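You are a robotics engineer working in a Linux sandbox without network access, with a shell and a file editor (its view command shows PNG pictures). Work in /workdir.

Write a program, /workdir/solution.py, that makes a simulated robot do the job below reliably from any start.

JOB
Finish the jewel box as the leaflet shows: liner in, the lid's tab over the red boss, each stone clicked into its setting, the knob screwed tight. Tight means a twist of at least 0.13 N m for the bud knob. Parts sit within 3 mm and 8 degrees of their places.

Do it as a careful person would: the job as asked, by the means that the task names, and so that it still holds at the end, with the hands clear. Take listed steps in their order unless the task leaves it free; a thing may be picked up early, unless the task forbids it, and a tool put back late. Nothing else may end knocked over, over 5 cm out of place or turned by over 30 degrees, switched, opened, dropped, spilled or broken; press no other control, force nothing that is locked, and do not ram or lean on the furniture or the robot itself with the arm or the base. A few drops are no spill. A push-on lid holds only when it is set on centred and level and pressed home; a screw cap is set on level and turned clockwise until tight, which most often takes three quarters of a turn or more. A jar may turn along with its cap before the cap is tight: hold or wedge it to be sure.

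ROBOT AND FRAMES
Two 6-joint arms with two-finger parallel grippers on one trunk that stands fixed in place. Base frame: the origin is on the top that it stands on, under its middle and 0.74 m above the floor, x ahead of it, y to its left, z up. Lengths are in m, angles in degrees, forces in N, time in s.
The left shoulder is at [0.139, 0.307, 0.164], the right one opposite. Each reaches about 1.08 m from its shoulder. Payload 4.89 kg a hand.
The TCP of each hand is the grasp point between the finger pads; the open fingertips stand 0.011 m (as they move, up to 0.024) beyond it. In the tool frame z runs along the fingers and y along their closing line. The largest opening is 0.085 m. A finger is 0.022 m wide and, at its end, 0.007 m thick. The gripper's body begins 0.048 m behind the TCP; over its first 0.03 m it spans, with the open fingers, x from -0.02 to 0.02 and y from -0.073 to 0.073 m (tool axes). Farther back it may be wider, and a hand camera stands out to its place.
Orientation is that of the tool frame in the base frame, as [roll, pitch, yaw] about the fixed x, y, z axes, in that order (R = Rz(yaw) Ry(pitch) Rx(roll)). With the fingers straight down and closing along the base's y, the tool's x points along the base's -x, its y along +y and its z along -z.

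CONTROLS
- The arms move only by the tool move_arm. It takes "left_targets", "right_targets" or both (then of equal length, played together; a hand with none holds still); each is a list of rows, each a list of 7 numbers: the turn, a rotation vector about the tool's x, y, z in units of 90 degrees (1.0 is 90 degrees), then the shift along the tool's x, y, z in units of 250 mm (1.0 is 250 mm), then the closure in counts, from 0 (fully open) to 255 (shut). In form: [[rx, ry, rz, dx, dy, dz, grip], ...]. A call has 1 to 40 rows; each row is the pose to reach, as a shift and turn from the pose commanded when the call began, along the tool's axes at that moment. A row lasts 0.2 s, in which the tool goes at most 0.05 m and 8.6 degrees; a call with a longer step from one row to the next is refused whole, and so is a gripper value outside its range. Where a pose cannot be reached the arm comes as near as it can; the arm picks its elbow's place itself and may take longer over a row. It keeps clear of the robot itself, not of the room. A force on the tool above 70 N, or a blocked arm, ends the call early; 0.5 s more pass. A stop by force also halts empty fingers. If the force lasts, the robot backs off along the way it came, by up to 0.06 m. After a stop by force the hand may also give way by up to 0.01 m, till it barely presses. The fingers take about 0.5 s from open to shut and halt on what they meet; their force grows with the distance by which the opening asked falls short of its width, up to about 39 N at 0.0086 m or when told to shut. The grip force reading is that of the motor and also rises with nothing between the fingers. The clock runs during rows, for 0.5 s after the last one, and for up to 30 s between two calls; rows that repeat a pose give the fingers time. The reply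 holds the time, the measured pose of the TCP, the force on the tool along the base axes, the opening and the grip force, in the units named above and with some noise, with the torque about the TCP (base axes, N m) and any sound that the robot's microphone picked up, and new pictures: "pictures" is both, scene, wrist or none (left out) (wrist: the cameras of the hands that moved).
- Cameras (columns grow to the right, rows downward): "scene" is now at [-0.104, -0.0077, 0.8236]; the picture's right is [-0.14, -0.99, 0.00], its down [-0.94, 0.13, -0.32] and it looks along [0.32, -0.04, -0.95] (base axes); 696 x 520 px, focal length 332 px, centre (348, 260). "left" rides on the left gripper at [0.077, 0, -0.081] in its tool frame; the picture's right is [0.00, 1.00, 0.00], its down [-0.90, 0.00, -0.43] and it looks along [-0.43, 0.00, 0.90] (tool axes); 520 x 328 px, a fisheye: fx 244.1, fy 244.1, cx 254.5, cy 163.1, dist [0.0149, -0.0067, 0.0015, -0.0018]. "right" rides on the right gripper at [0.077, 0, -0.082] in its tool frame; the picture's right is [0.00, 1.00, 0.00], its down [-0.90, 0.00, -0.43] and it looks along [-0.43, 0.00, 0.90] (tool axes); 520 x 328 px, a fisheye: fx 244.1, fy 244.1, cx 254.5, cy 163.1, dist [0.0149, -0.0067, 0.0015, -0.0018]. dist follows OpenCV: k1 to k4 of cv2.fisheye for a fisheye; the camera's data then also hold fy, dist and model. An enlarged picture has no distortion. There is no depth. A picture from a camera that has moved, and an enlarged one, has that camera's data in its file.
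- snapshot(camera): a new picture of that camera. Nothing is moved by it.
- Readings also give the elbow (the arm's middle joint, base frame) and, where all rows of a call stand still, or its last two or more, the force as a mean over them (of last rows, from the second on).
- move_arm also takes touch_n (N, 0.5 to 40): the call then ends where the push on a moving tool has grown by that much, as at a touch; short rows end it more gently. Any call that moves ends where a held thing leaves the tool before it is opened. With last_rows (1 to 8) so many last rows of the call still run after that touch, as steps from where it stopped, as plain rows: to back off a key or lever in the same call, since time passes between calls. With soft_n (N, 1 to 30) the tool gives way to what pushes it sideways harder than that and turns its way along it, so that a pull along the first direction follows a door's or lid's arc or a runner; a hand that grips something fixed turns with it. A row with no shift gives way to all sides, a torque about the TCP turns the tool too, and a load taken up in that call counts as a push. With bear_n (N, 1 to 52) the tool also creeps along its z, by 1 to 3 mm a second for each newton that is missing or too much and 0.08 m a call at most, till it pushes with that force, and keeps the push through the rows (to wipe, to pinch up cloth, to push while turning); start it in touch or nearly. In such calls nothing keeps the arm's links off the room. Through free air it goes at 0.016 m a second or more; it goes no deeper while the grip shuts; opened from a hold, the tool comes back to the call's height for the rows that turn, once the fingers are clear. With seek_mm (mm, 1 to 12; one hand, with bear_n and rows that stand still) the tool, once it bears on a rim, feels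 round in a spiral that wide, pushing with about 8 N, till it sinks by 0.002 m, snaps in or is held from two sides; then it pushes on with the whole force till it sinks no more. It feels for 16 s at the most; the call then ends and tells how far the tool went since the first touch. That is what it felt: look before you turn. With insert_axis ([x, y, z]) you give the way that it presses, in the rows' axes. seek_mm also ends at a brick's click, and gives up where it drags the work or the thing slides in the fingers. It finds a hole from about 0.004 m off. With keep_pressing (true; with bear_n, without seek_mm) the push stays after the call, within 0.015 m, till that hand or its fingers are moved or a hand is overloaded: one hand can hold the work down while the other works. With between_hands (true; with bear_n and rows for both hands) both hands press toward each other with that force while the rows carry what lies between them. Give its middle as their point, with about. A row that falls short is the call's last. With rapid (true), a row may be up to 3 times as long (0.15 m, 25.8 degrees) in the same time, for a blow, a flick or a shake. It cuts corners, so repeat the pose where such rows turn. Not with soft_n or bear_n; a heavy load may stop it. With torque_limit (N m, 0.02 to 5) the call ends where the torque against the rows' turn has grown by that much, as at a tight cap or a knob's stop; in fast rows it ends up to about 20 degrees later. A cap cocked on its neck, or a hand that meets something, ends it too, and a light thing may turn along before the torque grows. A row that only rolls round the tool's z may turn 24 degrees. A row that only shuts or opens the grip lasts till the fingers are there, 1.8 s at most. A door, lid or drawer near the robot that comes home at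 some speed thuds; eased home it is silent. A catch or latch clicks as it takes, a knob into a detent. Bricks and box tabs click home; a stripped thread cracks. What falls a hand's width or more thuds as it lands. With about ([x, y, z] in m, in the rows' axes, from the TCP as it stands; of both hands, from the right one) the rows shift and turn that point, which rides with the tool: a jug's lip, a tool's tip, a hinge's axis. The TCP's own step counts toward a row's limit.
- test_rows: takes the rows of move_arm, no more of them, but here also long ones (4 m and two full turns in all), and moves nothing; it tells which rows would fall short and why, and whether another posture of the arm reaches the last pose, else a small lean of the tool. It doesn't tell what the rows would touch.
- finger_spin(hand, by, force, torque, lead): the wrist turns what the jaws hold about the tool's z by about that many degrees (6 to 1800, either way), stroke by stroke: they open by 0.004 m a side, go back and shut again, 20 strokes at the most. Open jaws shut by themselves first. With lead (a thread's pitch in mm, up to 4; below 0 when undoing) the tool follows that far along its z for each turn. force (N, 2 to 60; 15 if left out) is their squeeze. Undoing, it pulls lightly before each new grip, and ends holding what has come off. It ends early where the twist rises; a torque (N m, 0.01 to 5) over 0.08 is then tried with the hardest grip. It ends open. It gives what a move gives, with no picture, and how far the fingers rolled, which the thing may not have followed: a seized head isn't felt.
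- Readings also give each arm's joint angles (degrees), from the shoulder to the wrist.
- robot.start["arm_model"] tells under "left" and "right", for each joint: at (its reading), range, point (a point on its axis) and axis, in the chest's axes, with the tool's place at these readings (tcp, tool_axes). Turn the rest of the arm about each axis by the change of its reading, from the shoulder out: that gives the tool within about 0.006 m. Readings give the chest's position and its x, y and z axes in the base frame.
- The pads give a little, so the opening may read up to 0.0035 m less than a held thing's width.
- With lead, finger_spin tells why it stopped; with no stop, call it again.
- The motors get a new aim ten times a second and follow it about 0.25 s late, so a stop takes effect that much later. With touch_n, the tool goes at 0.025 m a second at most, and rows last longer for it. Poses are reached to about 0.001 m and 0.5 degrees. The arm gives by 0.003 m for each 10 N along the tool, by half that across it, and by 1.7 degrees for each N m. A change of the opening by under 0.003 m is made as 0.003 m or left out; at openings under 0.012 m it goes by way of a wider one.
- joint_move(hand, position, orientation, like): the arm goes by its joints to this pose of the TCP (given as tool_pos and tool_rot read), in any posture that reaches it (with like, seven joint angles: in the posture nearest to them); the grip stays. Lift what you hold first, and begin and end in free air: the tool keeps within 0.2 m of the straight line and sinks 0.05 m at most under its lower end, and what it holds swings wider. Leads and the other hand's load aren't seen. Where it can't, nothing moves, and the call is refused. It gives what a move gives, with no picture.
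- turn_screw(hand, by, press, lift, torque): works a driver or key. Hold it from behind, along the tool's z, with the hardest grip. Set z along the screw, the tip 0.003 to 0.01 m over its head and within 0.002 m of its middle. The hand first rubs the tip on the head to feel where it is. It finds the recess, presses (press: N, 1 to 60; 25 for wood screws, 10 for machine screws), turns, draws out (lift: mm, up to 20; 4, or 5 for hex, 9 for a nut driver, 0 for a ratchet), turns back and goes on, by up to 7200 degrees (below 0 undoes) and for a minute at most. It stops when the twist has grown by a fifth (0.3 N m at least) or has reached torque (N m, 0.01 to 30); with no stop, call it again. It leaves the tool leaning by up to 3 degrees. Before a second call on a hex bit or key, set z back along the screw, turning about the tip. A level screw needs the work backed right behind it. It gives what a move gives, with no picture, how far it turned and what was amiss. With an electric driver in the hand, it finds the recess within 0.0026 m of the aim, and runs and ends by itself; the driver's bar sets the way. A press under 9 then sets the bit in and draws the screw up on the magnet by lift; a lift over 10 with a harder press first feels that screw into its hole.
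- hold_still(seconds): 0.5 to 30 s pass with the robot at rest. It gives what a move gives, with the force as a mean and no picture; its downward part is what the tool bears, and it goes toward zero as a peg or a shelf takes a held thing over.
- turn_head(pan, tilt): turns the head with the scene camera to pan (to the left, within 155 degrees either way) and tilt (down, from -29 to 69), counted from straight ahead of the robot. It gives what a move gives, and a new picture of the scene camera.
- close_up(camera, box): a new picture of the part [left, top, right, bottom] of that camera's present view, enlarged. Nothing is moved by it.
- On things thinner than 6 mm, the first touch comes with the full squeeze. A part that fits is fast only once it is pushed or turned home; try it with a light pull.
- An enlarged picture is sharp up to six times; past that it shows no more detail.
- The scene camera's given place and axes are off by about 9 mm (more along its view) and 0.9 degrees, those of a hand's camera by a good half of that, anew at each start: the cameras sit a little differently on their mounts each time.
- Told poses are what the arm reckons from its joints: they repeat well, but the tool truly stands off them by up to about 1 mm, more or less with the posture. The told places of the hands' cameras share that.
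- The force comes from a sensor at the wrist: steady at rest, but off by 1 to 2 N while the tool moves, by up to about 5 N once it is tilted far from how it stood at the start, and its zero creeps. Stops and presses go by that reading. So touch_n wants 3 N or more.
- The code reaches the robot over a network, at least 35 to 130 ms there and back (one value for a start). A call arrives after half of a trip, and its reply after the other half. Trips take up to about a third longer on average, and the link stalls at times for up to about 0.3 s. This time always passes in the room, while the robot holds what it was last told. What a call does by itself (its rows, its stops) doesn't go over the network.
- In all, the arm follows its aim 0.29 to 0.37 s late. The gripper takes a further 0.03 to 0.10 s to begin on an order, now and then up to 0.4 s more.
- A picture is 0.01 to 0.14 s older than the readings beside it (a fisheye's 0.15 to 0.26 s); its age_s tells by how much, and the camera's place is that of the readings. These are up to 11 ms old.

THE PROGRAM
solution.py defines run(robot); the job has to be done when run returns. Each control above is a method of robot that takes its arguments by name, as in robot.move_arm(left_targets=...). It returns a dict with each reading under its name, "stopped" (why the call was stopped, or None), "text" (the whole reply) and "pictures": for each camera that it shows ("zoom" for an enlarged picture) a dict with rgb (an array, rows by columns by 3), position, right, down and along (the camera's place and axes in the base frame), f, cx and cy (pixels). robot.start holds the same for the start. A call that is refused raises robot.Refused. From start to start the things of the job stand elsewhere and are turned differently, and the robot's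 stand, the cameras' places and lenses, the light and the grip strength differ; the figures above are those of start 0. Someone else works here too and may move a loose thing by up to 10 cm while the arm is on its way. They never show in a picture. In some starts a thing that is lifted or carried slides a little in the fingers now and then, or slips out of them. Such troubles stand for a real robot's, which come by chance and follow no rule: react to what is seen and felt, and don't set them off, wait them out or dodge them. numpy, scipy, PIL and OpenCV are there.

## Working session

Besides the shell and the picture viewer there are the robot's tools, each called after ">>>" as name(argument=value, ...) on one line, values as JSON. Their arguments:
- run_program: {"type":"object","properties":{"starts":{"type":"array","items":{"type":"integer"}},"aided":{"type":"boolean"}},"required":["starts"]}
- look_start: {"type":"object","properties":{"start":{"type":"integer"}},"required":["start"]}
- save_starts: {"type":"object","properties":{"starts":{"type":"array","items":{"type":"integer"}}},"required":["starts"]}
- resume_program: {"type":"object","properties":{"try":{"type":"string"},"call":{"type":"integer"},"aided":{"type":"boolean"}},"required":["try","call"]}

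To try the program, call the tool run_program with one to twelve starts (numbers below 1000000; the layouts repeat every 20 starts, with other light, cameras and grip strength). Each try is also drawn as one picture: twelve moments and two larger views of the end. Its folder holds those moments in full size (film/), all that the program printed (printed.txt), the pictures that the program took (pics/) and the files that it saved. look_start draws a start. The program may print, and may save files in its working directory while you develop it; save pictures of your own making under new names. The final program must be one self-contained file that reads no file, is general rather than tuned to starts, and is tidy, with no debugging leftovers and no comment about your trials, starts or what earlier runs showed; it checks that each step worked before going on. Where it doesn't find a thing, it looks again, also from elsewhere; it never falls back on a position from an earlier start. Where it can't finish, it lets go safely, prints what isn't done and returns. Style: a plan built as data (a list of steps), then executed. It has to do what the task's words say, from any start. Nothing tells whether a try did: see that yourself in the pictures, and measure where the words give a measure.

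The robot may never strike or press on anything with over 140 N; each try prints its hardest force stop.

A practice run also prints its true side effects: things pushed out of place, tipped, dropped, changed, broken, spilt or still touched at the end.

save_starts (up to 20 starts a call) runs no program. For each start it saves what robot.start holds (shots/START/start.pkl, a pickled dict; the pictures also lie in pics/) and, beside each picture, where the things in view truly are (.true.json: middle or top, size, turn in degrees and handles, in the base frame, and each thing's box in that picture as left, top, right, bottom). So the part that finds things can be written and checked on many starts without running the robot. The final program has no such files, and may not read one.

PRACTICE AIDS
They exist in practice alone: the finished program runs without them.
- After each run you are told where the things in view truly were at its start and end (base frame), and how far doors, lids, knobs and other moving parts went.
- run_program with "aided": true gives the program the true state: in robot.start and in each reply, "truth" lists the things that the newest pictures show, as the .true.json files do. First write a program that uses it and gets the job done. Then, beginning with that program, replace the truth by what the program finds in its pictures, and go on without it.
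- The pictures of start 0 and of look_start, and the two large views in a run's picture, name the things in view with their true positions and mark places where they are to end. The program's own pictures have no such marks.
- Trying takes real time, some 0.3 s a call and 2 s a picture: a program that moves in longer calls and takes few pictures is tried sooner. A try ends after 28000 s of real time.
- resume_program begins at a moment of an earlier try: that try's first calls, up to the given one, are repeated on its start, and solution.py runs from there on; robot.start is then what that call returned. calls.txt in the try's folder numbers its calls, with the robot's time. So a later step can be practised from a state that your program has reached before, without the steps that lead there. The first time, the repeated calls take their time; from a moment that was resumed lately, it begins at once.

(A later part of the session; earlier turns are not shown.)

```bash
cd /workdir; cat dev/geo.py dev/shapes.py
```

```text
# ---------------------------------------------------------------- the arms' geometry
# A pose is (x, y, z, yaw, lean): the TCP, the heading of the hand camera and the tilt about the closing line.

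MIRROR = {"right": np.array([1.0, 1.0, 1.0]), "left": np.array([1.0, -1.0, 1.0])}
SHOULDER = np.array([0.06, -0.42, 0.164])   # of the right arm; the left arm is its mirror image
JOINT_RANGE = np.array([[-168, -93, 4, -64, -168, -171], [168, 110, 149, 271, 168, 171]])
# The camera mast, its plinth, and the arms' columns and feet, as (one end, other end, radius to keep clear).
POSTS = [((0, 0, 0.12), (-0.16, 0, 0.8), 0.018), ((0, 0, 0), (0, 0, 0.03), 0.055), ((0, 0, 0), (0, 0, 0.08), 0.04),
         *[((0.06, y, 0), (0.06, y, 0.18), 0.093) for y in (0.42, -0.42)],
         *[((0.06, y, 0.035), (0.06, y, 0.06), 0.107) for y in (0.42, -0.42)]]


def tool_axes(poses):
    poses = np.asarray(poses)
    return Rotation.from_euler("xyz", poses[..., [4, 4, 3]] * [0, 1, 1] + [180, 0, 0], degrees=True).as_matrix()


def raised(poses, by):
    """The poses higher up; a leaning hand also draws back, away from what made it lean."""
    yaw, lean = np.radians(poses[..., 3]), poses[..., 4]
    back = 0.7 * np.clip(by, 0, 0.04) * np.sign(lean) * (np.abs(lean) > 5)
    return poses + np.stack([back * np.cos(yaw), back * np.sin(yaw), by + 0 * yaw, 0 * yaw, 0 * yaw], axis=-1)


def tip_reach(opening):
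    """How far the fingertips stand beyond the TCP."""
    return np.interp(opening, [0.018, 0.034, 0.044, 0.085], [0.0243, 0.0232, 0.022, 0.011])


def solve_arm(hand, poses):
    """The joint angles for these poses (NaN out of reach), and points along the forearm and wrist."""
    def dot(one, other):
        return np.sum(one * other, axis=1, keepdims=True)

    x, _, z = np.moveaxis(tool_axes(poses), -1, 0) * MIRROR[hand]
    centre = poses[:, :3] * MIRROR[hand] - 0.242 * z - SHOULDER
    with np.errstate(invalid="ignore"):
        swing = np.arctan2(centre[:, 1:2], centre[:, :1]) - np.arcsin(0.134 / np.hypot(centre[:, :1], centre[:, 1:2]))
        out = np.hstack([np.cos(swing), np.sin(swing), 0 * swing])
        side = np.cross(UP, out)
        nod = np.arccos(dot(z, side))
        link = np.cross(z, side) / np.sin(nod)
        wrist = centre - 0.1 * link - 0.134 * side
        bend = np.arccos((dot(wrist, wrist) - 0.425 ** 2 - 0.392 ** 2) / (2 * 0.425 * 0.392))
    lift = np.arctan2(dot(wrist, out), wrist[:, 2:]) - np.arctan2(0.392 * np.sin(bend), 0.425 + 0.392 * np.cos(bend))
    pitch = (lift + bend - np.arctan2(-link[:, 2:], dot(link, out)) + 1.3) % (2 * np.pi) - 1.3
    roll = np.arctan2(-dot(x, np.cross(z, link)), -dot(x, link))
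    elbow = 0.425 * (np.sin(lift) * out + np.cos(lift) * UP)
    links = np.vstack([np.linspace(elbow, wrist, 12), np.linspace(wrist, wrist + 0.134 * side, 4),
                       np.linspace(centre - 0.12 * link, centre, 5)])
    return np.degrees(np.hstack([swing, lift, bend, pitch, nod, roll])), (links.swapaxes(0, 1) + SHOULDER) * MIRROR[hand]


def unwound(hand, poses):
    """The poses with their yaw counted the way that the last joint has to turn to get there."""
    poses = np.array(poses)
    joints, _ = solve_arm(hand, poses)
    wound = np.nan_to_num(MIRROR[hand][1] * (180 + joints[:, 0] - joints[:, 5]))
    poses[:, 3] = wound + wrap(poses[:, 3] - wound)
    return poses


def folded(hand, swing):
    """The pose of the arm drawn in, with its first joint at this angle."""
    place = SHOULDER + turn_z(swing) @ [0.345, 0.134, 0.334]
    return np.r_[place * MIRROR[hand], (180 + swing) * MIRROR[hand][1], 0]


def hand_balls(opening, load=None):
    """Balls (x, y, z, radius) in the tool frame that cover the hand and what it holds."""
    half, tip = opening / 2, tip_reach(opening)
    finger = [(x, half + 0.0035, tip - 0.0035, 0.0045) for x in (-0.007, 0, 0.007)]
    finger += [(x, half + 0.007, tip - back, 0.008) for x in (-0.004, 0.004) for back in (0.014, 0.028)]
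    finger += [(0, half + 0.012, tip - 0.044, 0.015), (0, 0.03 + 0.4 * half, -0.045, 0.019),
               (0, 0.04 + 0.25 * half, -0.065, 0.022)]
    body = [(0, 0, z, 0.04) for z in np.linspace(-0.09, -0.26, 6)] + [(0.05, 0, -0.1, 0.025), (0.078, 0, -0.095, 0.025)]
    balls = np.vstack([finger, np.multiply(finger, [1, -1, 1, 1]), body])
    if load:
        underside = [(x + half * u, half * v, 0) for x, half, _, _ in load.kind.blocks[:2]
                     for u, v in itertools.product(np.linspace(-1, 1, 7 if half > 0.03 else 3), repeat=2)]
        balls = np.vstack([balls, np.c_[load.point(underside), np.zeros(len(underside))]])
    return balls


def ball_centres(poses, balls):
    return poses[:, None, :3] + balls[:, :3] @ tool_axes(poses).swapaxes(1, 2)


def room_among(things, poses, balls):
    """The least clearance between the hand and these things at each pose."""
    centres = ball_centres(poses, balls)
    return np.min([(thing.gap(centres) - balls[:, 3] - 0.001).min(axis=1) for thing in things]
                  + [np.ones(len(poses))], axis=0)


def room(hand, poses, balls):
    """The least clearance of arm and hand from the table and the robot at each pose; negative where it cannot be."""
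    joints, links = solve_arm(hand, poses)
    centres, radii = np.hstack([ball_centres(poses, balls), links]), np.r_[balls[:, 3], np.full(links.shape[1], 0.04)]
    gaps = [(centres[..., 2] - radii)[:, radii > 0.01], links[..., 2] - 0.08]
    for start, end, radius in POSTS:
        post, offsets = np.subtract(end, start), centres - start
        along = np.clip(offsets @ post / (post @ post), 0, 1)
        gaps.append(np.linalg.norm(offsets - along[..., None] * post, axis=-1) - radii - radius)
    possible = np.all((joints > JOINT_RANGE[0]) & (joints < JOINT_RANGE[1]), axis=1)
    return np.where(possible, np.hstack(gaps).min(axis=1), -1.0)


def trace(corners, stride=0.04):
    """Poses at most a row apart, from the first corner (left out) through all the others."""
    poses = []
    for start, end in zip(corners, corners[1:]):
        steps = max(np.linalg.norm((end - start)[:3]) / stride, np.linalg.norm((end - start)[3:]) / 8)
        poses += list(np.linspace(start, end, int(np.ceil(steps)) + 1)[1:])
    return np.array(poses or corners[-1:])


def routes(start, goal):
    """Corners of ways that lead up, across and down: first the low straight ones, then those with a halt to turn."""
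    def at_least(level, pose):
        return raised(pose, max(level - pose[2], 0))

    for level in (0.065, 0.09, 0.115, 0.15):
        yield [start, at_least(level, start), at_least(level, goal), goal]
    halts = np.array(list(itertools.product((0.14, 0.22, 0.32), (-0.25, -0.12, 0, 0.12, 0.25))))
    for halt in sorted(halts, key=lambda xy: np.linalg.norm(xy - start[:2]) + np.linalg.norm(xy - goal[:2])):
        for level, shares in itertools.product((0.09, 0.14), ((0, 1), (0, 0), (1, 1), (0.5, 0.5))):
            turns = [np.r_[halt, level, start[3:] + share * (goal - start)[3:]] for share in shares]
            yield [start, at_least(level, start), *turns, at_least(level, goal), goal]


# ---------------------------------------------------------------- the things

QUARTER_TIP = Rotation.from_euler("y", 90, degrees=True).as_matrix()


def ring(degrees):
    return np.stack([np.cos(np.radians(degrees)), np.sin(np.radians(degrees)), np.zeros(np.shape(degrees))], axis=-1)


def solid(profile, corner=None):
    """Points on a convex body given by (half width, height) rings: round, or square with that corner radius."""
    around = ring(np.arange(0, 360, 7.5) + 3.75)
    if corner is None:
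        return np.vstack([around * half + z * UP for half, z in profile])
    return np.vstack([np.sign(around) * (half - corner) + around * corner + z * UP for half, z in profile])


@dataclass(frozen=True, eq=False)
class Kind:
    """Measures count from the middle of the underside; x runs to the boss, the tab or a notch, or along the ridge."""
    name: str
    colour: str
    body: np.ndarray    # points of the convex body that gives its outline
    blocks: tuple       # the room that it takes up, as blocks of (x, half width, corner radius, top)
    repeats: float      # the turn after which it looks the same; 0 for a round thing
    grip: float = 0.0   # its width between the pads
    tips: float = 0.0   # the height of the fingertips when it is gripped
    ways: int = 1       # how many ways of lying a picture can tell apart: upright, on its side, upside down
    righted: "Kind" = None  # for a part that has tipped over: what a quarter turn back makes of it

    @property
    def half(self):
        return self.body[:, :2].max()

    @property
    def large(self):
        return self.half > 0.03

    @property
    def top(self):
        return self.body[:, 2].max()

    @property
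    def upright(self):
        return self.righted.upright if self.righted else self

    @cached_property
    def tipped(self):
        """The same part after a quarter turn that takes its top to +x."""
        body = (self.body - self.top / 2 * UP) @ QUARTER_TIP.T
        body[:, 2] -= body[:, 2].min()
        repeats = self.upright.repeats if self.righted else 360
        half = body[:, :2].max()
        return replace(self, body=body, blocks=((0, half, 0 if repeats >= 90 else half, body[:, 2].max()),),
                       repeats=repeats, righted=self)

    @property
    def rests(self):
        return [self.upright, self.upright.tipped, self.upright.tipped.tipped][:self.ways]


DOME = solid([(0.0089, 0.0005), (0.0089, 0.0106), (0.008, 0.0123), (0.0062, 0.0135), (0.001, 0.015)])
CUSHION = solid([(0.008, 0), (0.00885, 0.001), (0.00885, 0.0126), (0.0077, 0.0138)], 0.002)
BUD = solid([(0.011, 0), (0.0129, 0.0025), (0.0129, 0.0125), (0.0102, 0.0178), (0.0025, 0.028)])

BOX = Kind("box", "gold", solid([(0.0636, 0), (0.0636, 0.0396)], 0.002), ((0, 0.065, 0, 0.04),), 360)
LINER = Kind("liner", "red", solid([(0.0589, 0.003), (0.0589, 0.0052)], 0.001),
             ((0, 0.06, 0, 0.026),), 180, 0.016, 0.01)
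LID = Kind("lid", "gold", solid([(0.0659, 0.0056), (0.0659, 0.0085)], 0.0005),
           ((0, 0.066, 0, 0.011), (0.066, 0.016, 0, 0.009), (0, 0.012, 0.012, 0.04)), 360, 0.024, 0.012)
TURQUOISE = Kind("turquoise stone", "turquoise", CUSHION, ((0, 0.009, 0, 0.015),), 90, 0.018, 0.005, 2)
CORAL = Kind("coral stone", "red", DOME, ((0, 0.009, 0.009, 0.015),), 0, 0.018, 0.005, 3)
LAPIS = Kind("lapis stone", "blue", DOME, ((0, 0.009, 0.009, 0.015),), 0, 0.018, 0.005, 3)
COLLAR = Kind("lotus collar", "copper", solid([(0.0167, 0), (0.0171, 0.0065), (0.008, 0.008)]),
              ((0, 0.017, 0.017, 0.008),), 30, 0.033, 0.0015, 2)
KNOB = Kind("bud knob", "gold", BUD, ((0, 0.013, 0.013, 0.028),), 0, 0.026, 0.0035, 2)


@dataclass(eq=False)
class Thing:
    """A thing of some kind, or a bare frame, and where it is."""
    kind: Kind
    at: np.ndarray
    axes: np.ndarray
    clarity: float = 0.0    # the share of its outline that a picture showed

    @property
    def yaw(self):
        return np.degrees(np.arctan2(self.axes[1, 0], self.axes[0, 0]))

    @property
    def on_table(self):
        return self.at[2] < 0.002

    def point(self, local):
        return self.at + np.asarray(local) @ self.axes.T

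    def local(self, points):
        return (points - self.at) @ self.axes

    def turned(self, degrees):
        return replace(self, axes=self.axes @ turn_z(degrees))

    def righted(self):
        """The tipped thing, described as the kind that a quarter turn back makes of it."""
        axes, kind = self.axes @ QUARTER_TIP, self.kind.righted
        return Thing(kind, self.point(self.kind.top / 2 * UP) - kind.top / 2 * axes[:, 2], axes, self.clarity)

    def seen_from(self, frame):
        return replace(self, at=frame.local(self.at), axes=frame.axes.T @ self.axes)

    def carried_by(self, frame):
        return replace(self, at=frame.point(self.at), axes=frame.axes @ self.axes)

    def gap(self, points):
        """How far these points are from it, or from the space under it."""
        local, gaps = self.local(points), []
        for x, half, corner, top in self.kind.blocks:
            beyond = np.maximum(np.abs(local[..., :2] - [x, 0]) - half + corner, 0)
            aside = np.maximum(np.linalg.norm(beyond, axis=-1) - corner, 0)
            gaps.append(np.hypot(aside, np.maximum(local[..., 2] - top, 0)))
        return np.min(gaps, axis=0)


def apart(one, other):
    return np.linalg.norm(one.at - other.at)


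def clearest(things):
    return max(things, key=lambda thing: thing.clarity, default=None)
```

```bash
cd /workdir; cat dev/cam.py dev/vis.py; cat dev/shim.py dev/sab.py dev/rep.py tmp/ex.sh; ls runs | tail -20
```

```text
# ---------------------------------------------------------------- cameras

class View:
    """An enlarged picture. `fix` (turn and shift, camera axes) corrects the camera's told place."""

    def __init__(self, camera, picture, fix=np.zeros(6)):
        self.camera, self.picture = camera, picture
        told = np.column_stack([picture[name] for name in ("right", "down", "along")])
        self.eye = np.array(picture["position"]) + told @ fix[3:]
        self.axes = told @ Rotation.from_rotvec(fix[:3]).as_matrix()
        self.focus, self.centre = picture["f"], np.array([picture["cx"], picture["cy"]])
        self.size = np.array(picture["rgb"].shape[1::-1])

    @cached_property
    def rgb(self):
        return cv2.GaussianBlur(self.picture["rgb"].astype(np.float32), (0, 0), 0.8) + 8.0

    @cached_property
    def tint(self):
        """Log of red/green, green/blue and brightness, each counted from the wood's."""
        red, green, blue = np.moveaxis(np.log(self.rgb), -1, 0)
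        tint = np.dstack([red - green, green - blue, green])
        brown = np.hypot(tint[..., 0] - 0.3, tint[..., 1] - 0.35) < 0.25
        return tint - np.median(tint[brown] if brown.any() else tint[0], axis=0)

    @cached_property
    def wood(self):
        plain = (np.hypot(self.tint[..., 0], self.tint[..., 1]) < 0.18).astype(np.uint8)
        return cv2.morphologyEx(plain, cv2.MORPH_CLOSE, np.ones((5, 5))).astype(np.float32)

    def pixel(self, points):
        local = (points - self.eye) @ self.axes
        return self.centre + self.focus * local[..., :2] / np.maximum(local[..., 2:], 1e-3) - 0.5

    def level(self, pixels, z=0.0):
        """Where the rays through these pixels meet the height z."""
        flat = (pixels + 0.5 - self.centre) / self.focus
        rays = flat @ self.axes[:, :2].T + self.axes[:, 2]
        return self.eye + rays * (z - self.eye[2]) / rays[..., 2:]

    def shows(self, pixels, border=2):
        return np.all((pixels >= border) & (pixels < self.size - border), axis=-1)


def sample(image, pixels):
    pixels = np.float32(pixels)
    return cv2.remap(image, pixels[..., 0], pixels[..., 1], cv2.INTER_LINEAR)


def summit(before, top, after):
    """Offset of a parabola's top from the middle one of three values."""
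    return 0.5 * (before - after) / np.minimum(before - 2 * top + after, -1e-9)


def table_marks(view, grid):
    """The specks and scratches of the table as seen from above, and where they are in view."""
    pixels = view.pixel(grid)
    seen = np.float32(sample(view.wood, pixels) > 0.99)
    shade = sample(view.tint[..., 2], pixels) * seen
    fine, broad = (cv2.GaussianBlur(shade, (0, 0), s) / (cv2.GaussianBlur(seen, (0, 0), s) + 1e-6) for s in (1.1, 4))
    seen = cv2.erode(seen, np.ones((7, 7)))
    return (fine - broad) * seen, seen


def match_marks(views, middle, reach, half, step=0.0007):
    """Rows of (view, other view, pixel, other pixel) for marks that two views share."""
    ticks = np.arange(-0.2, 0.2, step)
    grid = np.dstack([*np.meshgrid(middle[0] + ticks, middle[1] + ticks), np.zeros((len(ticks),) * 2)])
    maps = [table_marks(view, grid) for view in views]
    edge, matches = half + reach, []
    for i, j in itertools.combinations(range(len(views)), 2):
        (one, seen), (other, seen_too) = maps[i], maps[j]
        shared = cv2.blur(seen * seen_too, (2 * half + 1,) * 2) > 0.85
        shared = np.pad(shared[edge:-edge, edge:-edge], edge).astype(np.uint8)
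        marks = cv2.goodFeaturesToTrack(one, 50, 0.02, 14, mask=shared, blockSize=9)
        for u, v in [] if marks is None else marks[:, 0].astype(int):
            likeness = cv2.matchTemplate(other[v - edge:v + edge + 1, u - edge:u + edge + 1],
                                         one[v - half:v + half + 1, u - half:u + half + 1], cv2.TM_CCOEFF_NORMED)
            _, best, _, (du, dv) = cv2.minMaxLoc(likeness)
            if best > 0.6 and 0 < du < 2 * reach and 0 < dv < 2 * reach:
                shift = np.array([du + summit(*likeness[dv, du - 1:du + 2]) - reach,
                                  dv + summit(*likeness[dv - 1:dv + 2, du]) - reach, 0]) * step
                matches.append([i, j, *views[i].pixel(grid[v, u]), *views[j].pixel(grid[v, u] + shift)])
    return np.array(matches).reshape(-1, 6)


def calibrate(views, middle):
    """The fix for each camera that makes the table look the same in all these views."""
    cameras = sorted({view.camera for view in views})
    spread = np.tile([0.012, 0.012, 0.012, 0.005, 0.005, 0.012], len(cameras))

    def fixed(values):
        fixes = dict(zip(cameras, values.reshape(-1, 6)))
        return [View(view.camera, view.picture, fixes[view.camera]) for view in views]

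    def gaps(values, matches):
        spots = np.array([view.level(matches[:, 2:].reshape(-1, 2, 2)) for view in fixed(values)])
        first, second, row = matches[:, 0].astype(int), matches[:, 1].astype(int), np.arange(len(matches))
        return (spots[first, row, 0] - spots[second, row, 1])[:, :2]

    values = 0 * spread
    for reach, half in ((56, 26), (6, 14)):
        matches = match_marks(fixed(values), middle, reach, half)
        for scale in (0.004, 0.001, 0.0003) if len(matches) else ():
            values = least_squares(lambda x: np.r_[gaps(x, matches).ravel(), 0.0003 * x / spread], values,
                                   loss="cauchy", f_scale=scale, x_scale=spread).x
    agreeing = matches[np.linalg.norm(gaps(values, matches), axis=1) < 0.0006]
    if min(np.sum(agreeing[:, :2] == i) for i, view in enumerate(views) if view.camera != "scene") < 12:
        raise Trouble("the camera could not be calibrated on the table")
    return dict(zip(cameras, values.reshape(-1, 6)))


# ---------------------------------------------------------------- finding things

# How red/green and green/blue change from the surroundings to each colour. Copper's depends on the light.
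TOWARD = {"turquoise": (-1.0, 0.0), "blue": (0.0, -1.0), "red": (0.9, -0.4), "gold": (0.0, 1.0)}
# How freely a thing may shift along and turn about x, y and z.
ON_TABLE = np.array([0.01, 0.01, 1e-5, 1e-5, 1e-5, 0.3])
IN_HAND = np.array([0.01, 0.01, 0.01, 1e-5, 1e-5, 0.3])


def outline(view, thing, count=120):
    """Points of the thing (in its own frame) along its outline in the picture, with the outward normals."""
    body = thing.kind.body
    pixels = view.pixel(thing.point(body))
    start = cv2.convexHull(np.float32(pixels), returnPoints=False)[:, 0]
    end = np.roll(start, -1)
    sides = pixels[end] - pixels[start]
    lengths = np.linalg.norm(sides, axis=1)
    along = np.interp(np.linspace(0, lengths.sum(), count, endpoint=False), np.r_[0, lengths.cumsum()], range(len(start) + 1))
    side, share = along.astype(int), (along % 1)[:, None]
    normals = sides[side][:, ::-1] * [1, -1] / lengths[side, None]
    return body[start[side]] * (1 - share) + body[end[side]] * share, normals


def find_edges(view, colour, pixels, normals, reach):
    """How far along each normal the colour ends, and how clearly. Shadows keep the hue, so they leave no edge."""
    steps = np.arange(-reach - 1.5, reach + 1.6, 0.5)
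    lines = pixels[:, None] + steps[:, None] * normals[:, None]
    rgb = sample(view.rgb, lines)
    inner, outer = rgb[:, :-4], rgb[:, 4:]
    change = inner[..., :2] * outer[..., 1:] - inner[..., 1:] * outer[..., :2]
    level = (inner[..., :2] + outer[..., :2]) * (inner[..., 1:] + outer[..., 1:]) / 4 + 1
    hue = sample(view.tint, lines)[:, :-4, :2]
    toward = TOWARD.get(colour) or hue / np.maximum(np.linalg.norm(hue, axis=2, keepdims=True), 0.12)
    strength = (change / level * toward).sum(axis=2)
    rank = strength[:, 1:-1]
    if colour == "gold":  # a gleam along the edge looks like an edge too: take the outermost
        peak = (rank > 0.07) & (rank >= strength[:, :-2]) & (rank >= strength[:, 2:])
        rank = np.where(peak & (hue[:, 1:-1, 1] > 0.15), 100 + steps[3:-3], rank)
    row, best = np.arange(len(pixels)), rank.argmax(axis=1) + 1
    scale = (toward / level)[row, best]
    around = [(change[row, best + k] * scale).sum(axis=1) for k in (-1, 0, 1)]
    return steps[best + 2] + 0.5 * np.clip(summit(*around), -2, 2), around[1] * view.shows(pixels, 4)


def fit(view, thing, spread=ON_TABLE, reach=0.005):
    """Lays the thing's outline on the picture's edges."""
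    def moved(change):
        return Thing(thing.kind, thing.at + change[:3], Rotation.from_rotvec(change[3:]).as_matrix() @ thing.axes)

    if thing.kind.repeats < 90:     # a round outline tells nothing of the turn
        spread = np.r_[spread[:5], 1e-5]
    widest = reach * view.focus / ((thing.at - view.eye) @ view.axes[:, 2])
    change = np.zeros(6)
    for span in np.ceil(np.maximum([widest, widest / 2, widest / 4, 3, 3], 3)):
        points, normals = outline(view, moved(change))
        pixels = view.pixel(moved(change).point(points))
        offset, strength = find_edges(view, thing.kind.colour, pixels, normals, span)
        weight = np.clip(strength / 0.15, 0, 1) ** 2

        def misses(x):
            return ((view.pixel(moved(x).point(points)) - pixels) * normals).sum(axis=1) - offset

        for _ in range(4):
            miss = misses(change)
            slope = np.column_stack([misses(change + 1e-5 * unit) - miss for unit in np.eye(6)]) / 1e-5
            trust = weight / (1 + (miss / (0.2 * span)) ** 2) / 10
            change = change - np.linalg.solve(slope.T * trust @ slope + np.diag(spread ** -2.0),
                                              slope.T @ (trust * miss) + change / spread ** 2)
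    return replace(moved(change), clarity=np.mean((strength > 0.05) & (np.abs(misses(change)) < 1.2)))


def colour_mask(tint, colour):
    red, yellow, light = np.moveaxis(tint, -1, 0)
    glare = (light > 0.3) & (np.hypot(red, yellow) > 0.12) & (red > -0.4)
    return {"turquoise": red < -0.4,
            "blue": yellow < -0.6,
            "red": (red > 0.3) & (yellow < 0.4 * red),
            "gold": (yellow > 0.17) & (yellow > 1.2 * red) & (red > -0.4),
            "copper": (red > 0.12) & (yellow > 0.3 * red) & (yellow < 1.2 * red) | glare}[colour]


def patch(view, thing, xs, ys, zs):
    """The tints on a flat grid of the thing's own points."""
    points = np.stack(np.meshgrid(xs, ys, zs, indexing="ij"), axis=-1).squeeze()
    return sample(view.tint, view.pixel(thing.point(points)))


def shows_tab(view, lid):
    tab, *beside = (np.median(patch(view, lid, np.linspace(0.071, 0.078, 5), y + np.linspace(-0.008, 0.008, 9), 0.0075),
                              axis=(0, 1)) for y in (0, -0.03, 0.03))
    redder, _, brighter = tab - np.max(beside, axis=0)
    return max(redder, 0.3 * brighter) - 0.15


def shows_boss(view, box):
    tints = patch(view, box, 0.067, np.linspace(-0.005, 0.005, 9), np.linspace(0.01, 0.03, 9))
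    return colour_mask(tints, "red").mean() - 0.15


def shows_ridge(view, liner):
    light = patch(view, liner, np.linspace(-0.04, 0.04, 41), np.linspace(-0.04, 0.04, 41), 0.02)[..., 2]
    return np.abs(np.diff(light.mean(axis=0))).sum() - np.abs(np.diff(light.mean(axis=1))).sum()


def facing(view, thing, shows_mark):
    """The square thing, turned so that its x lies on the mark; None if no mark shows."""
    best = max((thing.turned(quarter) for quarter in QUARTERS), key=lambda turned: shows_mark(view, turned))
    return best if shows_mark(view, best) > 0 else None


def with_notch_ahead(view, collar):
    """The collar, turned so that its x lies between two of its twelve petals. Gripped there, it cannot roll."""
    angles = np.arange(0, 360, 2.5)
    pixels, beyond = (view.pixel(collar.point(ring(angles) * radius + 0.007 * UP)) for radius in (0.0168, 0.0178))
    normals = (beyond - pixels) / np.linalg.norm(beyond - pixels, axis=1, keepdims=True)
    offset, strength = find_edges(view, collar.kind.colour, pixels, normals, 4)
    ripple = (offset - uniform_filter1d(offset, 12, mode="wrap")) * np.clip(strength / 0.15, 0, 1)
    return collar.turned(np.angle(-ripple @ np.exp(12j * np.radians(angles)), deg=True) / 12)


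def guesses(view, kind, z):
    """A rough place for each patch of the kind's colour that has about its size, if it stands at height z."""
    mask = colour_mask(view.tint, kind.colour) | (kind is BOX and colour_mask(view.tint, LINER.colour))
    closing = np.ones((7, 7) if kind.upright in (LINER, COLLAR) else (3, 3))
    mask = cv2.morphologyEx(mask.astype(np.uint8), cv2.MORPH_CLOSE, closing)
    for blob in cv2.findContours(mask, cv2.RETR_LIST, cv2.CHAIN_APPROX_NONE)[0]:
        hull = cv2.convexHull(blob)[:, 0]
        if len(hull) < 4 or cv2.contourArea(blob, oriented=True) > 0:
            continue
        level = z + kind.top * (1 if kind.upright.repeats >= 90 else 0.5)
        (x, y), _, angle = cv2.minAreaRect(np.float32(view.level(hull, level)[:, :2] * 1000))
        for turn in [0] if kind.large else range(0, kind.repeats or 1, 30):
            thing = Thing(kind, np.array([x / 1000, y / 1000, z]), turn_z(angle + turn))
            drawn = cv2.convexHull(np.float32(view.pixel(thing.point(kind.body))))
            if 0.65 < cv2.contourArea(hull) / cv2.contourArea(drawn) < 1.5:
                yield thing


def on_wood(view, thing):
    around = ring(np.arange(0, 360, 5)) * (1.45 * thing.kind.half + 0.008)
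    return sample(view.wood, view.pixel(thing.point(around))[None]).mean() > 0.3


def filled(view, thing, colour):
    """Whether the middle of the thing has this colour."""
    middle = np.linspace(-0.45, 0.45, 13) * thing.kind.half
    return colour_mask(patch(view, thing, middle, middle, thing.kind.top), colour).mean() > 0.5


def spot(view, kind, z=0.0):
    """All things of this kind that the picture shows standing at height z; some more than once."""
    for guess in guesses(view, kind, z):
        thing = fit(view, guess, reach=0.003 + 0.08 * kind.half)
        if thing.clarity < (0.25 if kind.large else 0.45):
            continue
        if kind is LID:
            thing = not filled(view, thing, LINER.colour) and facing(view, thing, shows_tab)
        elif kind is LINER:
            thing = facing(view, thing, shows_ridge)
        if thing:
            yield thing


def settle(views, part):
    """The way of lying that agrees best with all these views; in doubt, the part's present one."""
    def follow(thing, favour=0.0):
        fits = list(itertools.accumulate(views, lambda last, view: fit(view, last, reach=0.004), initial=thing))[1:]
        scatter = max(apart(one, other) for one in fits for other in fits)
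        return replace(fits[-1], clarity=np.mean([fitted.clarity for fitted in fits]) - 100 * scatter + favour)

    others = [follow(Thing(rest, part.at, turn_z(yaw))) for rest in part.kind.rests for yaw in range(0, rest.repeats or 1, 30)]
    return clearest([follow(part, favour=0.08), *others])



# ================= development only
import pickle, time as _time, traceback
LOG = []
_K = {'square turquoise stone':TURQUOISE,'round coral stone':CORAL,'round lapis stone':LAPIS,'lotus collar':COLLAR,'bud knob':KNOB,'velvet liner':LINER,'jewel box lid':LID,'jewel box':BOX}
class _Robot:
    def __init__(s, r): s._r = r; s.start = r.start; s.Refused = r.Refused; s.n = 0; s.truth = None; s.t = 0
    def __getattr__(s, name):
        def call(**kw):
            s.n += 1
            try: rep = getattr(s._r, name)(**kw)
            except s._r.Refused as e:
                LOG.append(f'#{s.n} {name} REFUSED {e}'); raise
            if name == 'close_up': s.truth = rep.get('truth'); LOG.append(f'#{s.n} picture'); return rep
            if name == 'test_rows':
                if 'every row' not in rep['text']: LOG.append(f"#{s.n} test {rep['text'][:200]}")
                return rep
            h = kw.get('hand') or ('left' if 'left_targets' in kw else 'right')
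            known = ('stopped','text','time','pictures','truth','chest position','chest axes','head pan, tilt','stops so far')
            ex = {k: v for k, v in rep.items() if k not in known and not k.startswith(('left_','right_','stopped in')) and 'joints allow' not in k}
            opt = {k: v for k, v in kw.items() if not k.endswith('targets') and k not in ('hand','like','position','orientation')}
            s.t = rep['time']
            LOG.append(f"#{s.n} {name[:5]} {h[0]} t{rep['time']} {len(kw.get(h+'_targets',[]))} {opt or ''} {rep[h+'_tool_pos']} {rep[h+'_tool_rot']} F{rep[h+'_ft_force']} M{rep[h+'_moment'][2]} w{rep[h+'_width']} {(rep['stopped'] or '').split('): ')[-1][:70]} {ex or ''}")
            return rep
        return call
def _fmt(x):
    if isinstance(x, Thing): return f"<{x.kind.name.split()[0]}{'' if not x.kind.righted else '/' if not x.kind.righted.righted else '//'} {(x.at*1e3).round(1).tolist()} y{x.yaw:.1f} c{x.clarity:.2f}>"
    if isinstance(x, Step): return f"{x.kind.name}{x.seat}"
    if isinstance(x, np.ndarray): return str(x.round(4).tolist()) if x.size < 7 else f'[{len(x)}]'
    if isinstance(x, (list, tuple)): return ' '.join(_fmt(v) for v in x)
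    return '' if isinstance(x, View) or x is None or callable(x) else str(x)
def _trace(cls, name, after=None):
    f = getattr(cls, name)
    def g(self, *a, **k):
        LOG.append(f'> {name} {_fmt(a)}')
        try: r = f(self, *a, **k)
        except Trouble as e:
            LOG.append(f'! {name}: {e}'); raise
        LOG.append(f'< {name} {_fmt(r)} {after(self) if after else ""}')
        return r
    setattr(cls, name, g)
for _n in dir(Bench):
    if not _n.startswith('_') and _n not in ('things', 'rests', 'correct', 'lying_about', 'use', 'go_above', 'note', 'move_host', 'look_over_host', 'search', 'choose', 'attempt', 'go_over_seat') and callable(getattr(Bench, _n)):
        _trace(Bench, _n, {'survey': lambda b: _fmt(b.things()), 'measure_host': lambda b: _fmt(b.host), 'find_host': lambda b: _fmt(b.host),
                           'pick': lambda b: _fmt(b.arm.load), 'check_load': lambda b: _fmt(b.arm.load)}.get(_n))
VIEWS = []
_look = Arm.look
def _look2(self, *a):
    v = _look(self, *a)
    pic = {k: x for k, x in v.picture.items() if k != 'rgb'}
    VIEWS.append(dict(n=self.robot.n, hand=self.hand, pic=pic, fix=self.fix, tool=(self.tool.at, self.tool.axes), truth=self.robot.truth,
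                      load=self.load and (self.load.kind.name, self.load.at, self.load.axes)))
    if self.load and self.robot.truth:
        for t in self.robot.truth:
            if _K.get(t['name']) is self.load.kind and np.linalg.norm(np.array(t['centre']) - self.tool.at) < 0.04:
                LOG.append(f"   truth in hand {(self.tool.local(np.array(t['centre']))*1e3).round(1)} yaw {t['yaw']} tilt {t['tilt']}")
    return v
Arm.look = _look2
_run = run
def run(robot):
    r = _Robot(robot); t0 = _time.process_time()
    global print
    import builtins
    def print(*a):
        LOG.append('PRINT ' + ' '.join(map(str, a))); builtins.print(f'#{r.n} t{r.t}', *a)
    try: _run(r)
    except Exception:
        LOG.append(traceback.format_exc()); builtins.print(traceback.format_exc()[-600:]); raise
    finally:
        open('log.txt', 'w').write('\n'.join(LOG)); pickle.dump(VIEWS, open('views.pkl', 'wb'))
        builtins.print('calls', r.n, 'time', r.t, 'cpu', round(_time.process_time() - t0))

_send = Arm.send
def _send2(self, poses, **o):
    try: return _send(self, poses, **o)
    finally: LOG[-1] += f" e{((self.pose - poses[-1])[:3]*1e3).round(1).tolist()}"
Arm.send = _send2

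# ---- development: let parts fall
SAB = dict(rng=None, at=None, n=0)
_put = Bench.put_in
def _put2(self, step):
    if SAB['rng'] is None: SAB['rng'] = np.random.default_rng(int(self.robot.start['pictures']['scene']['rgb'].sum()) + SEED); SAB['seen'] = set()
    SAB['at'] = None
    if len(self.done) not in SAB['seen']:
        SAB['seen'].add(len(self.done))
        if SAB['rng'].random() < PROB.get(step.kind.name.split()[0], 0): SAB['at'] = (SAB['rng'].choice([0, 0, 1]) if not step.kind.large else 0, SAB['rng'].uniform(*SHARE)); SAB['n'] = 0
    try: return _put(self, step)
    finally: SAB['at'] = None
Bench.put_in = _put2
_move = Arm.move
def _move2(self, *corners):
    if SAB['at'] and self.load:
        SAB['n'] += 1
        if SAB['n'] - 1 == SAB['at'][0]:
            poses = trace(unwound(self.hand, [self.aim, *corners])); k = min(int(len(poses) * SAB['at'][1]), len(poses) - 1, 35); SAB['at'] = None
            poses = poses[:k + 3]; rows = self.rows(poses); key = next(iter(rows))
            for r in rows[key][k:]: r[6] = max(0, 255 - (self.width + 0.012) * 3000)
            self.reply = self.robot.move_arm(**rows); self.aim = self.pose
            print('SABOTAGE', self.load.kind.name, poses[k][:3].round(3))
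            self.stay(3)
    return _move(self, *corners)
Arm.move = _move2
import sys,glob,re
for d in sorted(glob.glob(f'/workdir/runs/{sys.argv[1]}_start*'),key=lambda d:int(d.split('start')[-1])):
    try: L=open(d+'/log.txt').read().split('\n')
    except FileNotFoundError: print(d,'no log'); continue
    cl=lambda pat:[float(m[1]) for l in L if (m:=re.match(pat+r'.*c(\d\.\d\d)>',l))]
    mn=lambda v:min(v) if v else None
    tw=[m[1] for l in L if (m:=re.search(r" 3 {'bear_n': 5}.* M(\S+)",l))]
    print(d.split('/')[-1],'tests',sum(' test ' in l for l in L),'ref',sum('REFUSED' in l for l in L),'setdown',sum(l.startswith('> set_down') for l in L),'surveys',sum(l.startswith('> survey') for l in L),
      'seek',sum('seek_mm' in l for l in L),'hard',sum("'bear_n': 48" in l for l in L),'host',mn(cl('< measure_host')),'part',mn(cl('< measure_part')),'held',mn(cl('< check_load')),
      'snaps',sum("'snap'" in l for l in L),'other',[m[1] for l in L if (m:=re.search("'heard': '([^']*)'",l)) and m[1]!='snap'],
      'rolled',sum(float(m[1]) for l in L if (m:=re.search(r"rolled': (-?[\d.]+)",l))),'twist',len(tw),*tw[-3:])
#!/bin/bash
# ex.sh run from to [width]
awk -v a=$2 -v b=$3 '/^#/{n=substr($1,2)+0} n>=a && n<=b' /workdir/runs/$1/log.txt | grep "^[<!P]\|touch_n\|bear_n\|finge \| test \|REFUSED" | grep -v "^< free_hand\|^< fetch\|^< do\|^< press_home\|^! [^:]*: .*(no)" | sed 's/the force on the tool changed by as much as was asked; the commanded p/TOUCH/;s/move_ //' | cut -c1-${4:-190}
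029_start3
029_start5
029_start8
030_start5
031_start20
031_start21
031_start22
031_start23
031_start24
031_start25
031_start26
031_start27
031_start28
031_start29
031_start30
031_start31
032_start30
033_start30
034_start30
035_start30
```

```bash
cd /workdir; grep -n "PRINT\|^> do\|^> put_in\|^> set_down" runs/031_start24/log.txt | head -30; sed -n 60,150p runs/031_start24/log.txt | cut -c1-200
```

```text
7:> do liner(0, 0, 0.004)
52:> put_in liner(0, 0, 0.004)
74:> do lid(0, 0, 0.034)
91:> put_in lid(0, 0, 0.034)
98:PRINT To fit the lid: the lid slid in the fingers.
100:> set_down 
104:PRINT To fit the lid: the left hand was stopped on its way.
106:> set_down 
110:PRINT To fit the lid: the left hand was stopped on its way.
112:> set_down 
116:PRINT To fit the lid: the left hand was stopped on its way.
118:> set_down 
122:PRINT To fit the lid: the left hand was stopped on its way.
124:> set_down 
128:PRINT To fit the lid: the left hand was stopped on its way.
130:> set_down 
134:PRINT To fit the lid: the left hand was stopped on its way.
136:> set_down 
140:PRINT To fit the lid: the left hand was stopped on its way.
142:PRINT Could not fit the lid. Not done: fit the lid; fit the turquoise stone; fit the turquoise stone; fit the turquoise stone; fit the turquoise stone; fit the coral stone; fit the coral stone; fit the lapis stone; fit the lapis stone; fit the lotus collar; fit the bud knob; tighten the bud knob
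144:> set_down 
> press_home liner(0, 0, 0.004) 0.038399967224861185
#52 move_ l t66.6 5 {'bear_n': 6} [0.1305, -0.0521, 0.0382] [180.0, 0.2, 89.9] F[-1.5, -0.6, 3.9] M-0.05 w0.0159   e[0.2, -0.3, -0.1]
#53 move_ l t67.5 1  [0.1306, -0.0517, 0.0383] [180.0, 0.2, 89.9] F[-0.4, 0.0, 0.2] M-0.01 w0.0159   e[0.1, 0.4, 0.1]
< press_home  
#54 move_ l t69.0 2  [0.1306, -0.0517, 0.0382] [180.0, 0.2, 89.9] F[-0.1, 0.2, 0.1] M-0.01 w0.0275   e[0.1, 0.4, 0.0]
< put_in  
#55 move_ l t70.2 2  [0.1305, -0.0519, 0.0882] [180.0, 0.3, 89.9] F[-0.2, 0.5, -0.5] M-0.04 w0.0275   e[0.0, 0.2, 0.0]
#56 joint l t71.2 0  [0.1305, -0.0519, 0.0879] [180.0, 0.2, 89.9] F[-0.2, 0.6, -0.3] M-0.02 w0.0275  
> measure_host 
#58 move_ l t74.4 12  [0.0981, -0.0508, 0.1244] [179.8, -0.1, 0.1] F[-0.2, 0.0, -0.1] M-0.01 w0.0847   e[-0.1, 0.3, -0.6]
#59 move_ l t75.6 2  [0.0982, -0.0508, 0.1244] [179.8, 0.0, 0.2] F[-0.3, 0.1, -0.1] M-0.01 w0.0847   e[-0.0, 0.3, -0.6]
#60 picture
< measure_host  <box [131.4, -51.3, 0.0] y0.1 c0.95>
< do  
> do lid(0, 0, 0.034)
> free_hand 
< free_hand  
> fetch <lid [7.0, -273.3, 0.0] y20.6 c0.87>
> pick <lid [7.0, -273.3, 0.0] y20.6 c0.87>
#62 move_ l t78.9 11  [0.0064, -0.2734, 0.1055] [179.8, -0.4, 80.9] F[0.1, 0.3, 0.3] M0.0 w0.038   e[-0.6, -0.1, -0.4]
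#63 move_ l t80.0 2  [0.0065, -0.2732, 0.1055] [179.8, -0.2, 80.8] F[0.1, 0.3, 0.1] M0.0 w0.038   e[-0.5, 0.1, -0.4]
#64 picture
> measure_part <lid [7.0, -273.3, 0.0] y20.6 c0.87> 
< measure_part <lid [7.1, -274.1, 0.0] y20.5 c0.84> 
#66 move_ l t81.4 1  [0.0074, -0.2739, 0.1054] [179.8, -0.3, 80.8] F[-0.5, 0.8, -0.1] M0.0 w0.038   e[0.3, 0.2, -0.5]
#67 move_ l t85.1 15 {'touch_n': 4} [0.0069, -0.274, 0.0357] [179.8, -0.3, 80.8] F[-1.0, 0.0, -0.1] M0.02 w0.0377   e[-0.2, 0.1, -0.2]
#68 move_ l t86.7 2  [0.0069, -0.2738, 0.0358] [179.8, 0.2, 80.7] F[-0.6, 0.7, -0.1] M0.06 w0.0241   e[-0.2, 0.3, -0.1]
#69 move_ l t87.8 2  [0.0069, -0.2738, 0.0358] [179.8, 0.2, 80.7] F[-1.0, 0.5, 0.3] M0.06 w0.0241   e[-0.2, 0.3, -0.1]
#70 picture
< pick True <lid [0.5, 0.3, 35.8] y60.2 c0.57>
< fetch  
> put_in lid(0, 0, 0.034)
#72 move_ l t90.8 10  [0.131, -0.051, 0.0969] [-179.9, 0.1, 60.3] F[-1.1, 0.0, -3.0] M0.0 w0.0241   e[0.1, 0.4, 0.1]
#73 move_ l t92.0 2  [0.1311, -0.0511, 0.097] [-179.9, 0.1, 60.4] F[-1.2, 0.0, -3.0] M-0.01 w0.0241   e[0.2, 0.3, 0.2]
#74 picture
> check_load 
! check_load: the lid slid in the fingers
! put_in: the lid slid in the fingers
PRINT To fit the lid: the lid slid in the fingers.
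> free_hand 
> set_down 
#76 move_ l t94.3 6  [0.1602, -0.2211, 0.0779] [179.6, 0.1, 60.3] F[-0.5, 8.5, 26.8] M-0.02 w0.0241   e[0.7, -1.0, 12.1]
! set_down: the left hand was stopped on its way
! free_hand: the left hand was stopped on its way
PRINT To fit the lid: the left hand was stopped on its way.
> free_hand 
> set_down 
#78 move_ l t95.3 1  [0.161, -0.2208, 0.0741] [179.8, 0.1, 60.2] F[1.7, 10.9, 45.9] M-0.07 w0.0241   e[1.5, -0.7, 8.3]
! set_down: the left hand was stopped on its way
! free_hand: the left hand was stopped on its way
PRINT To fit the lid: the left hand was stopped on its way.
> free_hand 
> set_down 
#80 move_ l t96.5 1  [0.1609, -0.2208, 0.0741] [179.7, 0.1, 60.2] F[3.8, 12.5, 63.6] M-0.08 w0.0241   e[1.4, -0.7, 8.3]
! set_down: the left hand was stopped on its way
! free_hand: the left hand was stopped on its way
PRINT To fit the lid: the left hand was stopped on its way.
> free_hand 
> set_down 
#82 move_ l t97.6 1  [0.1606, -0.2215, 0.074] [179.8, 0.1, 60.2] F[-0.6, 0.9, 0.9] M-0.01 w0.0241 the force on the tool passed its limit at 81 N (the readings are from   e[1.1, -1.4, 8.2]
! set_down: the left hand was stopped on its way
! free_hand: the left hand was stopped on its way
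PRINT To fit the lid: the left hand was stopped on its way.
> free_hand 
> set_down 
#84 move_ l t98.6 1  [0.1608, -0.2207, 0.074] [179.8, 0.2, 60.3] F[0.4, 0.7, 15.3] M0.06 w0.0241   e[1.3, -0.6, 8.2]
! set_down: the left hand was stopped on its way
! free_hand: the left hand was stopped on its way
PRINT To fit the lid: the left hand was stopped on its way.
> free_hand 
> set_down 
#86 move_ l t99.8 1  [0.1608, -0.2207, 0.074] [179.7, 0.2, 60.3] F[3.7, 1.7, 34.5] M0.0 w0.0241   e[1.3, -0.6, 8.2]
! set_down: the left hand was stopped on its way
! free_hand: the left hand was stopped on its way
PRINT To fit the lid: the left hand was stopped on its way.
> free_hand 
> set_down 
#88 move_ l t100.9 1  [0.1607, -0.2207, 0.074] [179.6, 0.2, 60.3] F[4.6, 6.1, 52.4] M0.0 w0.0241   e[1.2, -0.6, 8.2]
! set_down: the left hand was stopped on its way
! free_hand: the left hand was stopped on its way
PRINT To fit the lid: the left hand was stopped on its way.
! do: Could not fit the lid
PRINT Could not fit the lid. Not done: fit the lid; fit the turquoise stone; fit the turquoise stone; fit the turquoise stone; fit the turquoise stone; fit the coral stone; fit the coral stone; fit th
> free_hand 
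> set_down 
#90 move_ l t102.2 1  [0.1606, -0.2207, 0.074] [179.8, 0.1, 60.3] F[-0.4, 0.0, 0.3] M0.01 w0.0241 the force on the tool passed its limit at 71 N (the readings are from   e[1.1, -0.6, 8.2]
! set_down: the left hand was stopped on its way
! free_hand: the left hand was stopped on its way
```

```bash
cd /workdir; for s in 20 21 22 23 25 26 27 28 29 30 31; do echo == $s; grep "PRINT" runs/031_start$s/log.txt; done; grep -h "stopped\|force on\|blocked" runs/031_start24/log.txt | cut -c1-260 | head
```

```text
== 20
PRINT To fit the lid: the lid slid in the fingers.
PRINT To fit the turquoise stone: the turquoise stone slid in the fingers.
== 21
PRINT To fit the liner: the liner slid in the fingers.
PRINT To fit the lotus collar: the lotus collar slipped out of the fingers.
PRINT To fit the lotus collar: the lotus collar did not go home.
== 22
== 23
PRINT To fit the turquoise stone: the turquoise stone slid in the fingers.
PRINT To fit the turquoise stone: the turquoise stone slid in the fingers.
PRINT To fit the coral stone: the coral stone slid in the fingers.
PRINT To fit the lotus collar: the lotus collar is not where it was.
== 25
PRINT To fit the coral stone: the coral stone slipped out of the fingers.
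PRINT To fit the bud knob: the bud knob slipped out of the fingers.
== 26
PRINT To fit the lid: the lid slid in the fingers.
PRINT To fit the bud knob: the bud knob slid in the fingers.
== 27
PRINT To fit the bud knob: the bud knob slipped out of the fingers.
PRINT To fit the bud knob: the bud knob slid in the fingers.
== 28
PRINT To fit the lid: the lid slid in the fingers.
== 29
PRINT To fit the turquoise stone: the turquoise stone slid in the fingers.
PRINT To fit the lapis stone: the lapis stone slid in the fingers.
== 30
PRINT To fit the lotus collar: the lotus collar slipped out of the fingers.
== 31
PRINT To fit the lid: the lid slid in the fingers.
#51 move_ l t64.8 12 {'touch_n': 3} [0.1303, -0.0518, 0.0383] [-179.8, 0.0, 90.1] F[-0.1, 0.6, 1.3] M-0.05 w0.0159 the force on the tool changed by as much as was asked; the commanded p  e[-0.4, -0.2, 2.9]
! set_down: the left hand was stopped on its way
! free_hand: the left hand was stopped on its way
PRINT To fit the lid: the left hand was stopped on its way.
! set_down: the left hand was stopped on its way
! free_hand: the left hand was stopped on its way
PRINT To fit the lid: the left hand was stopped on its way.
! set_down: the left hand was stopped on its way
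! free_hand: the left hand was stopped on its way
PRINT To fit the lid: the left hand was stopped on its way.
```

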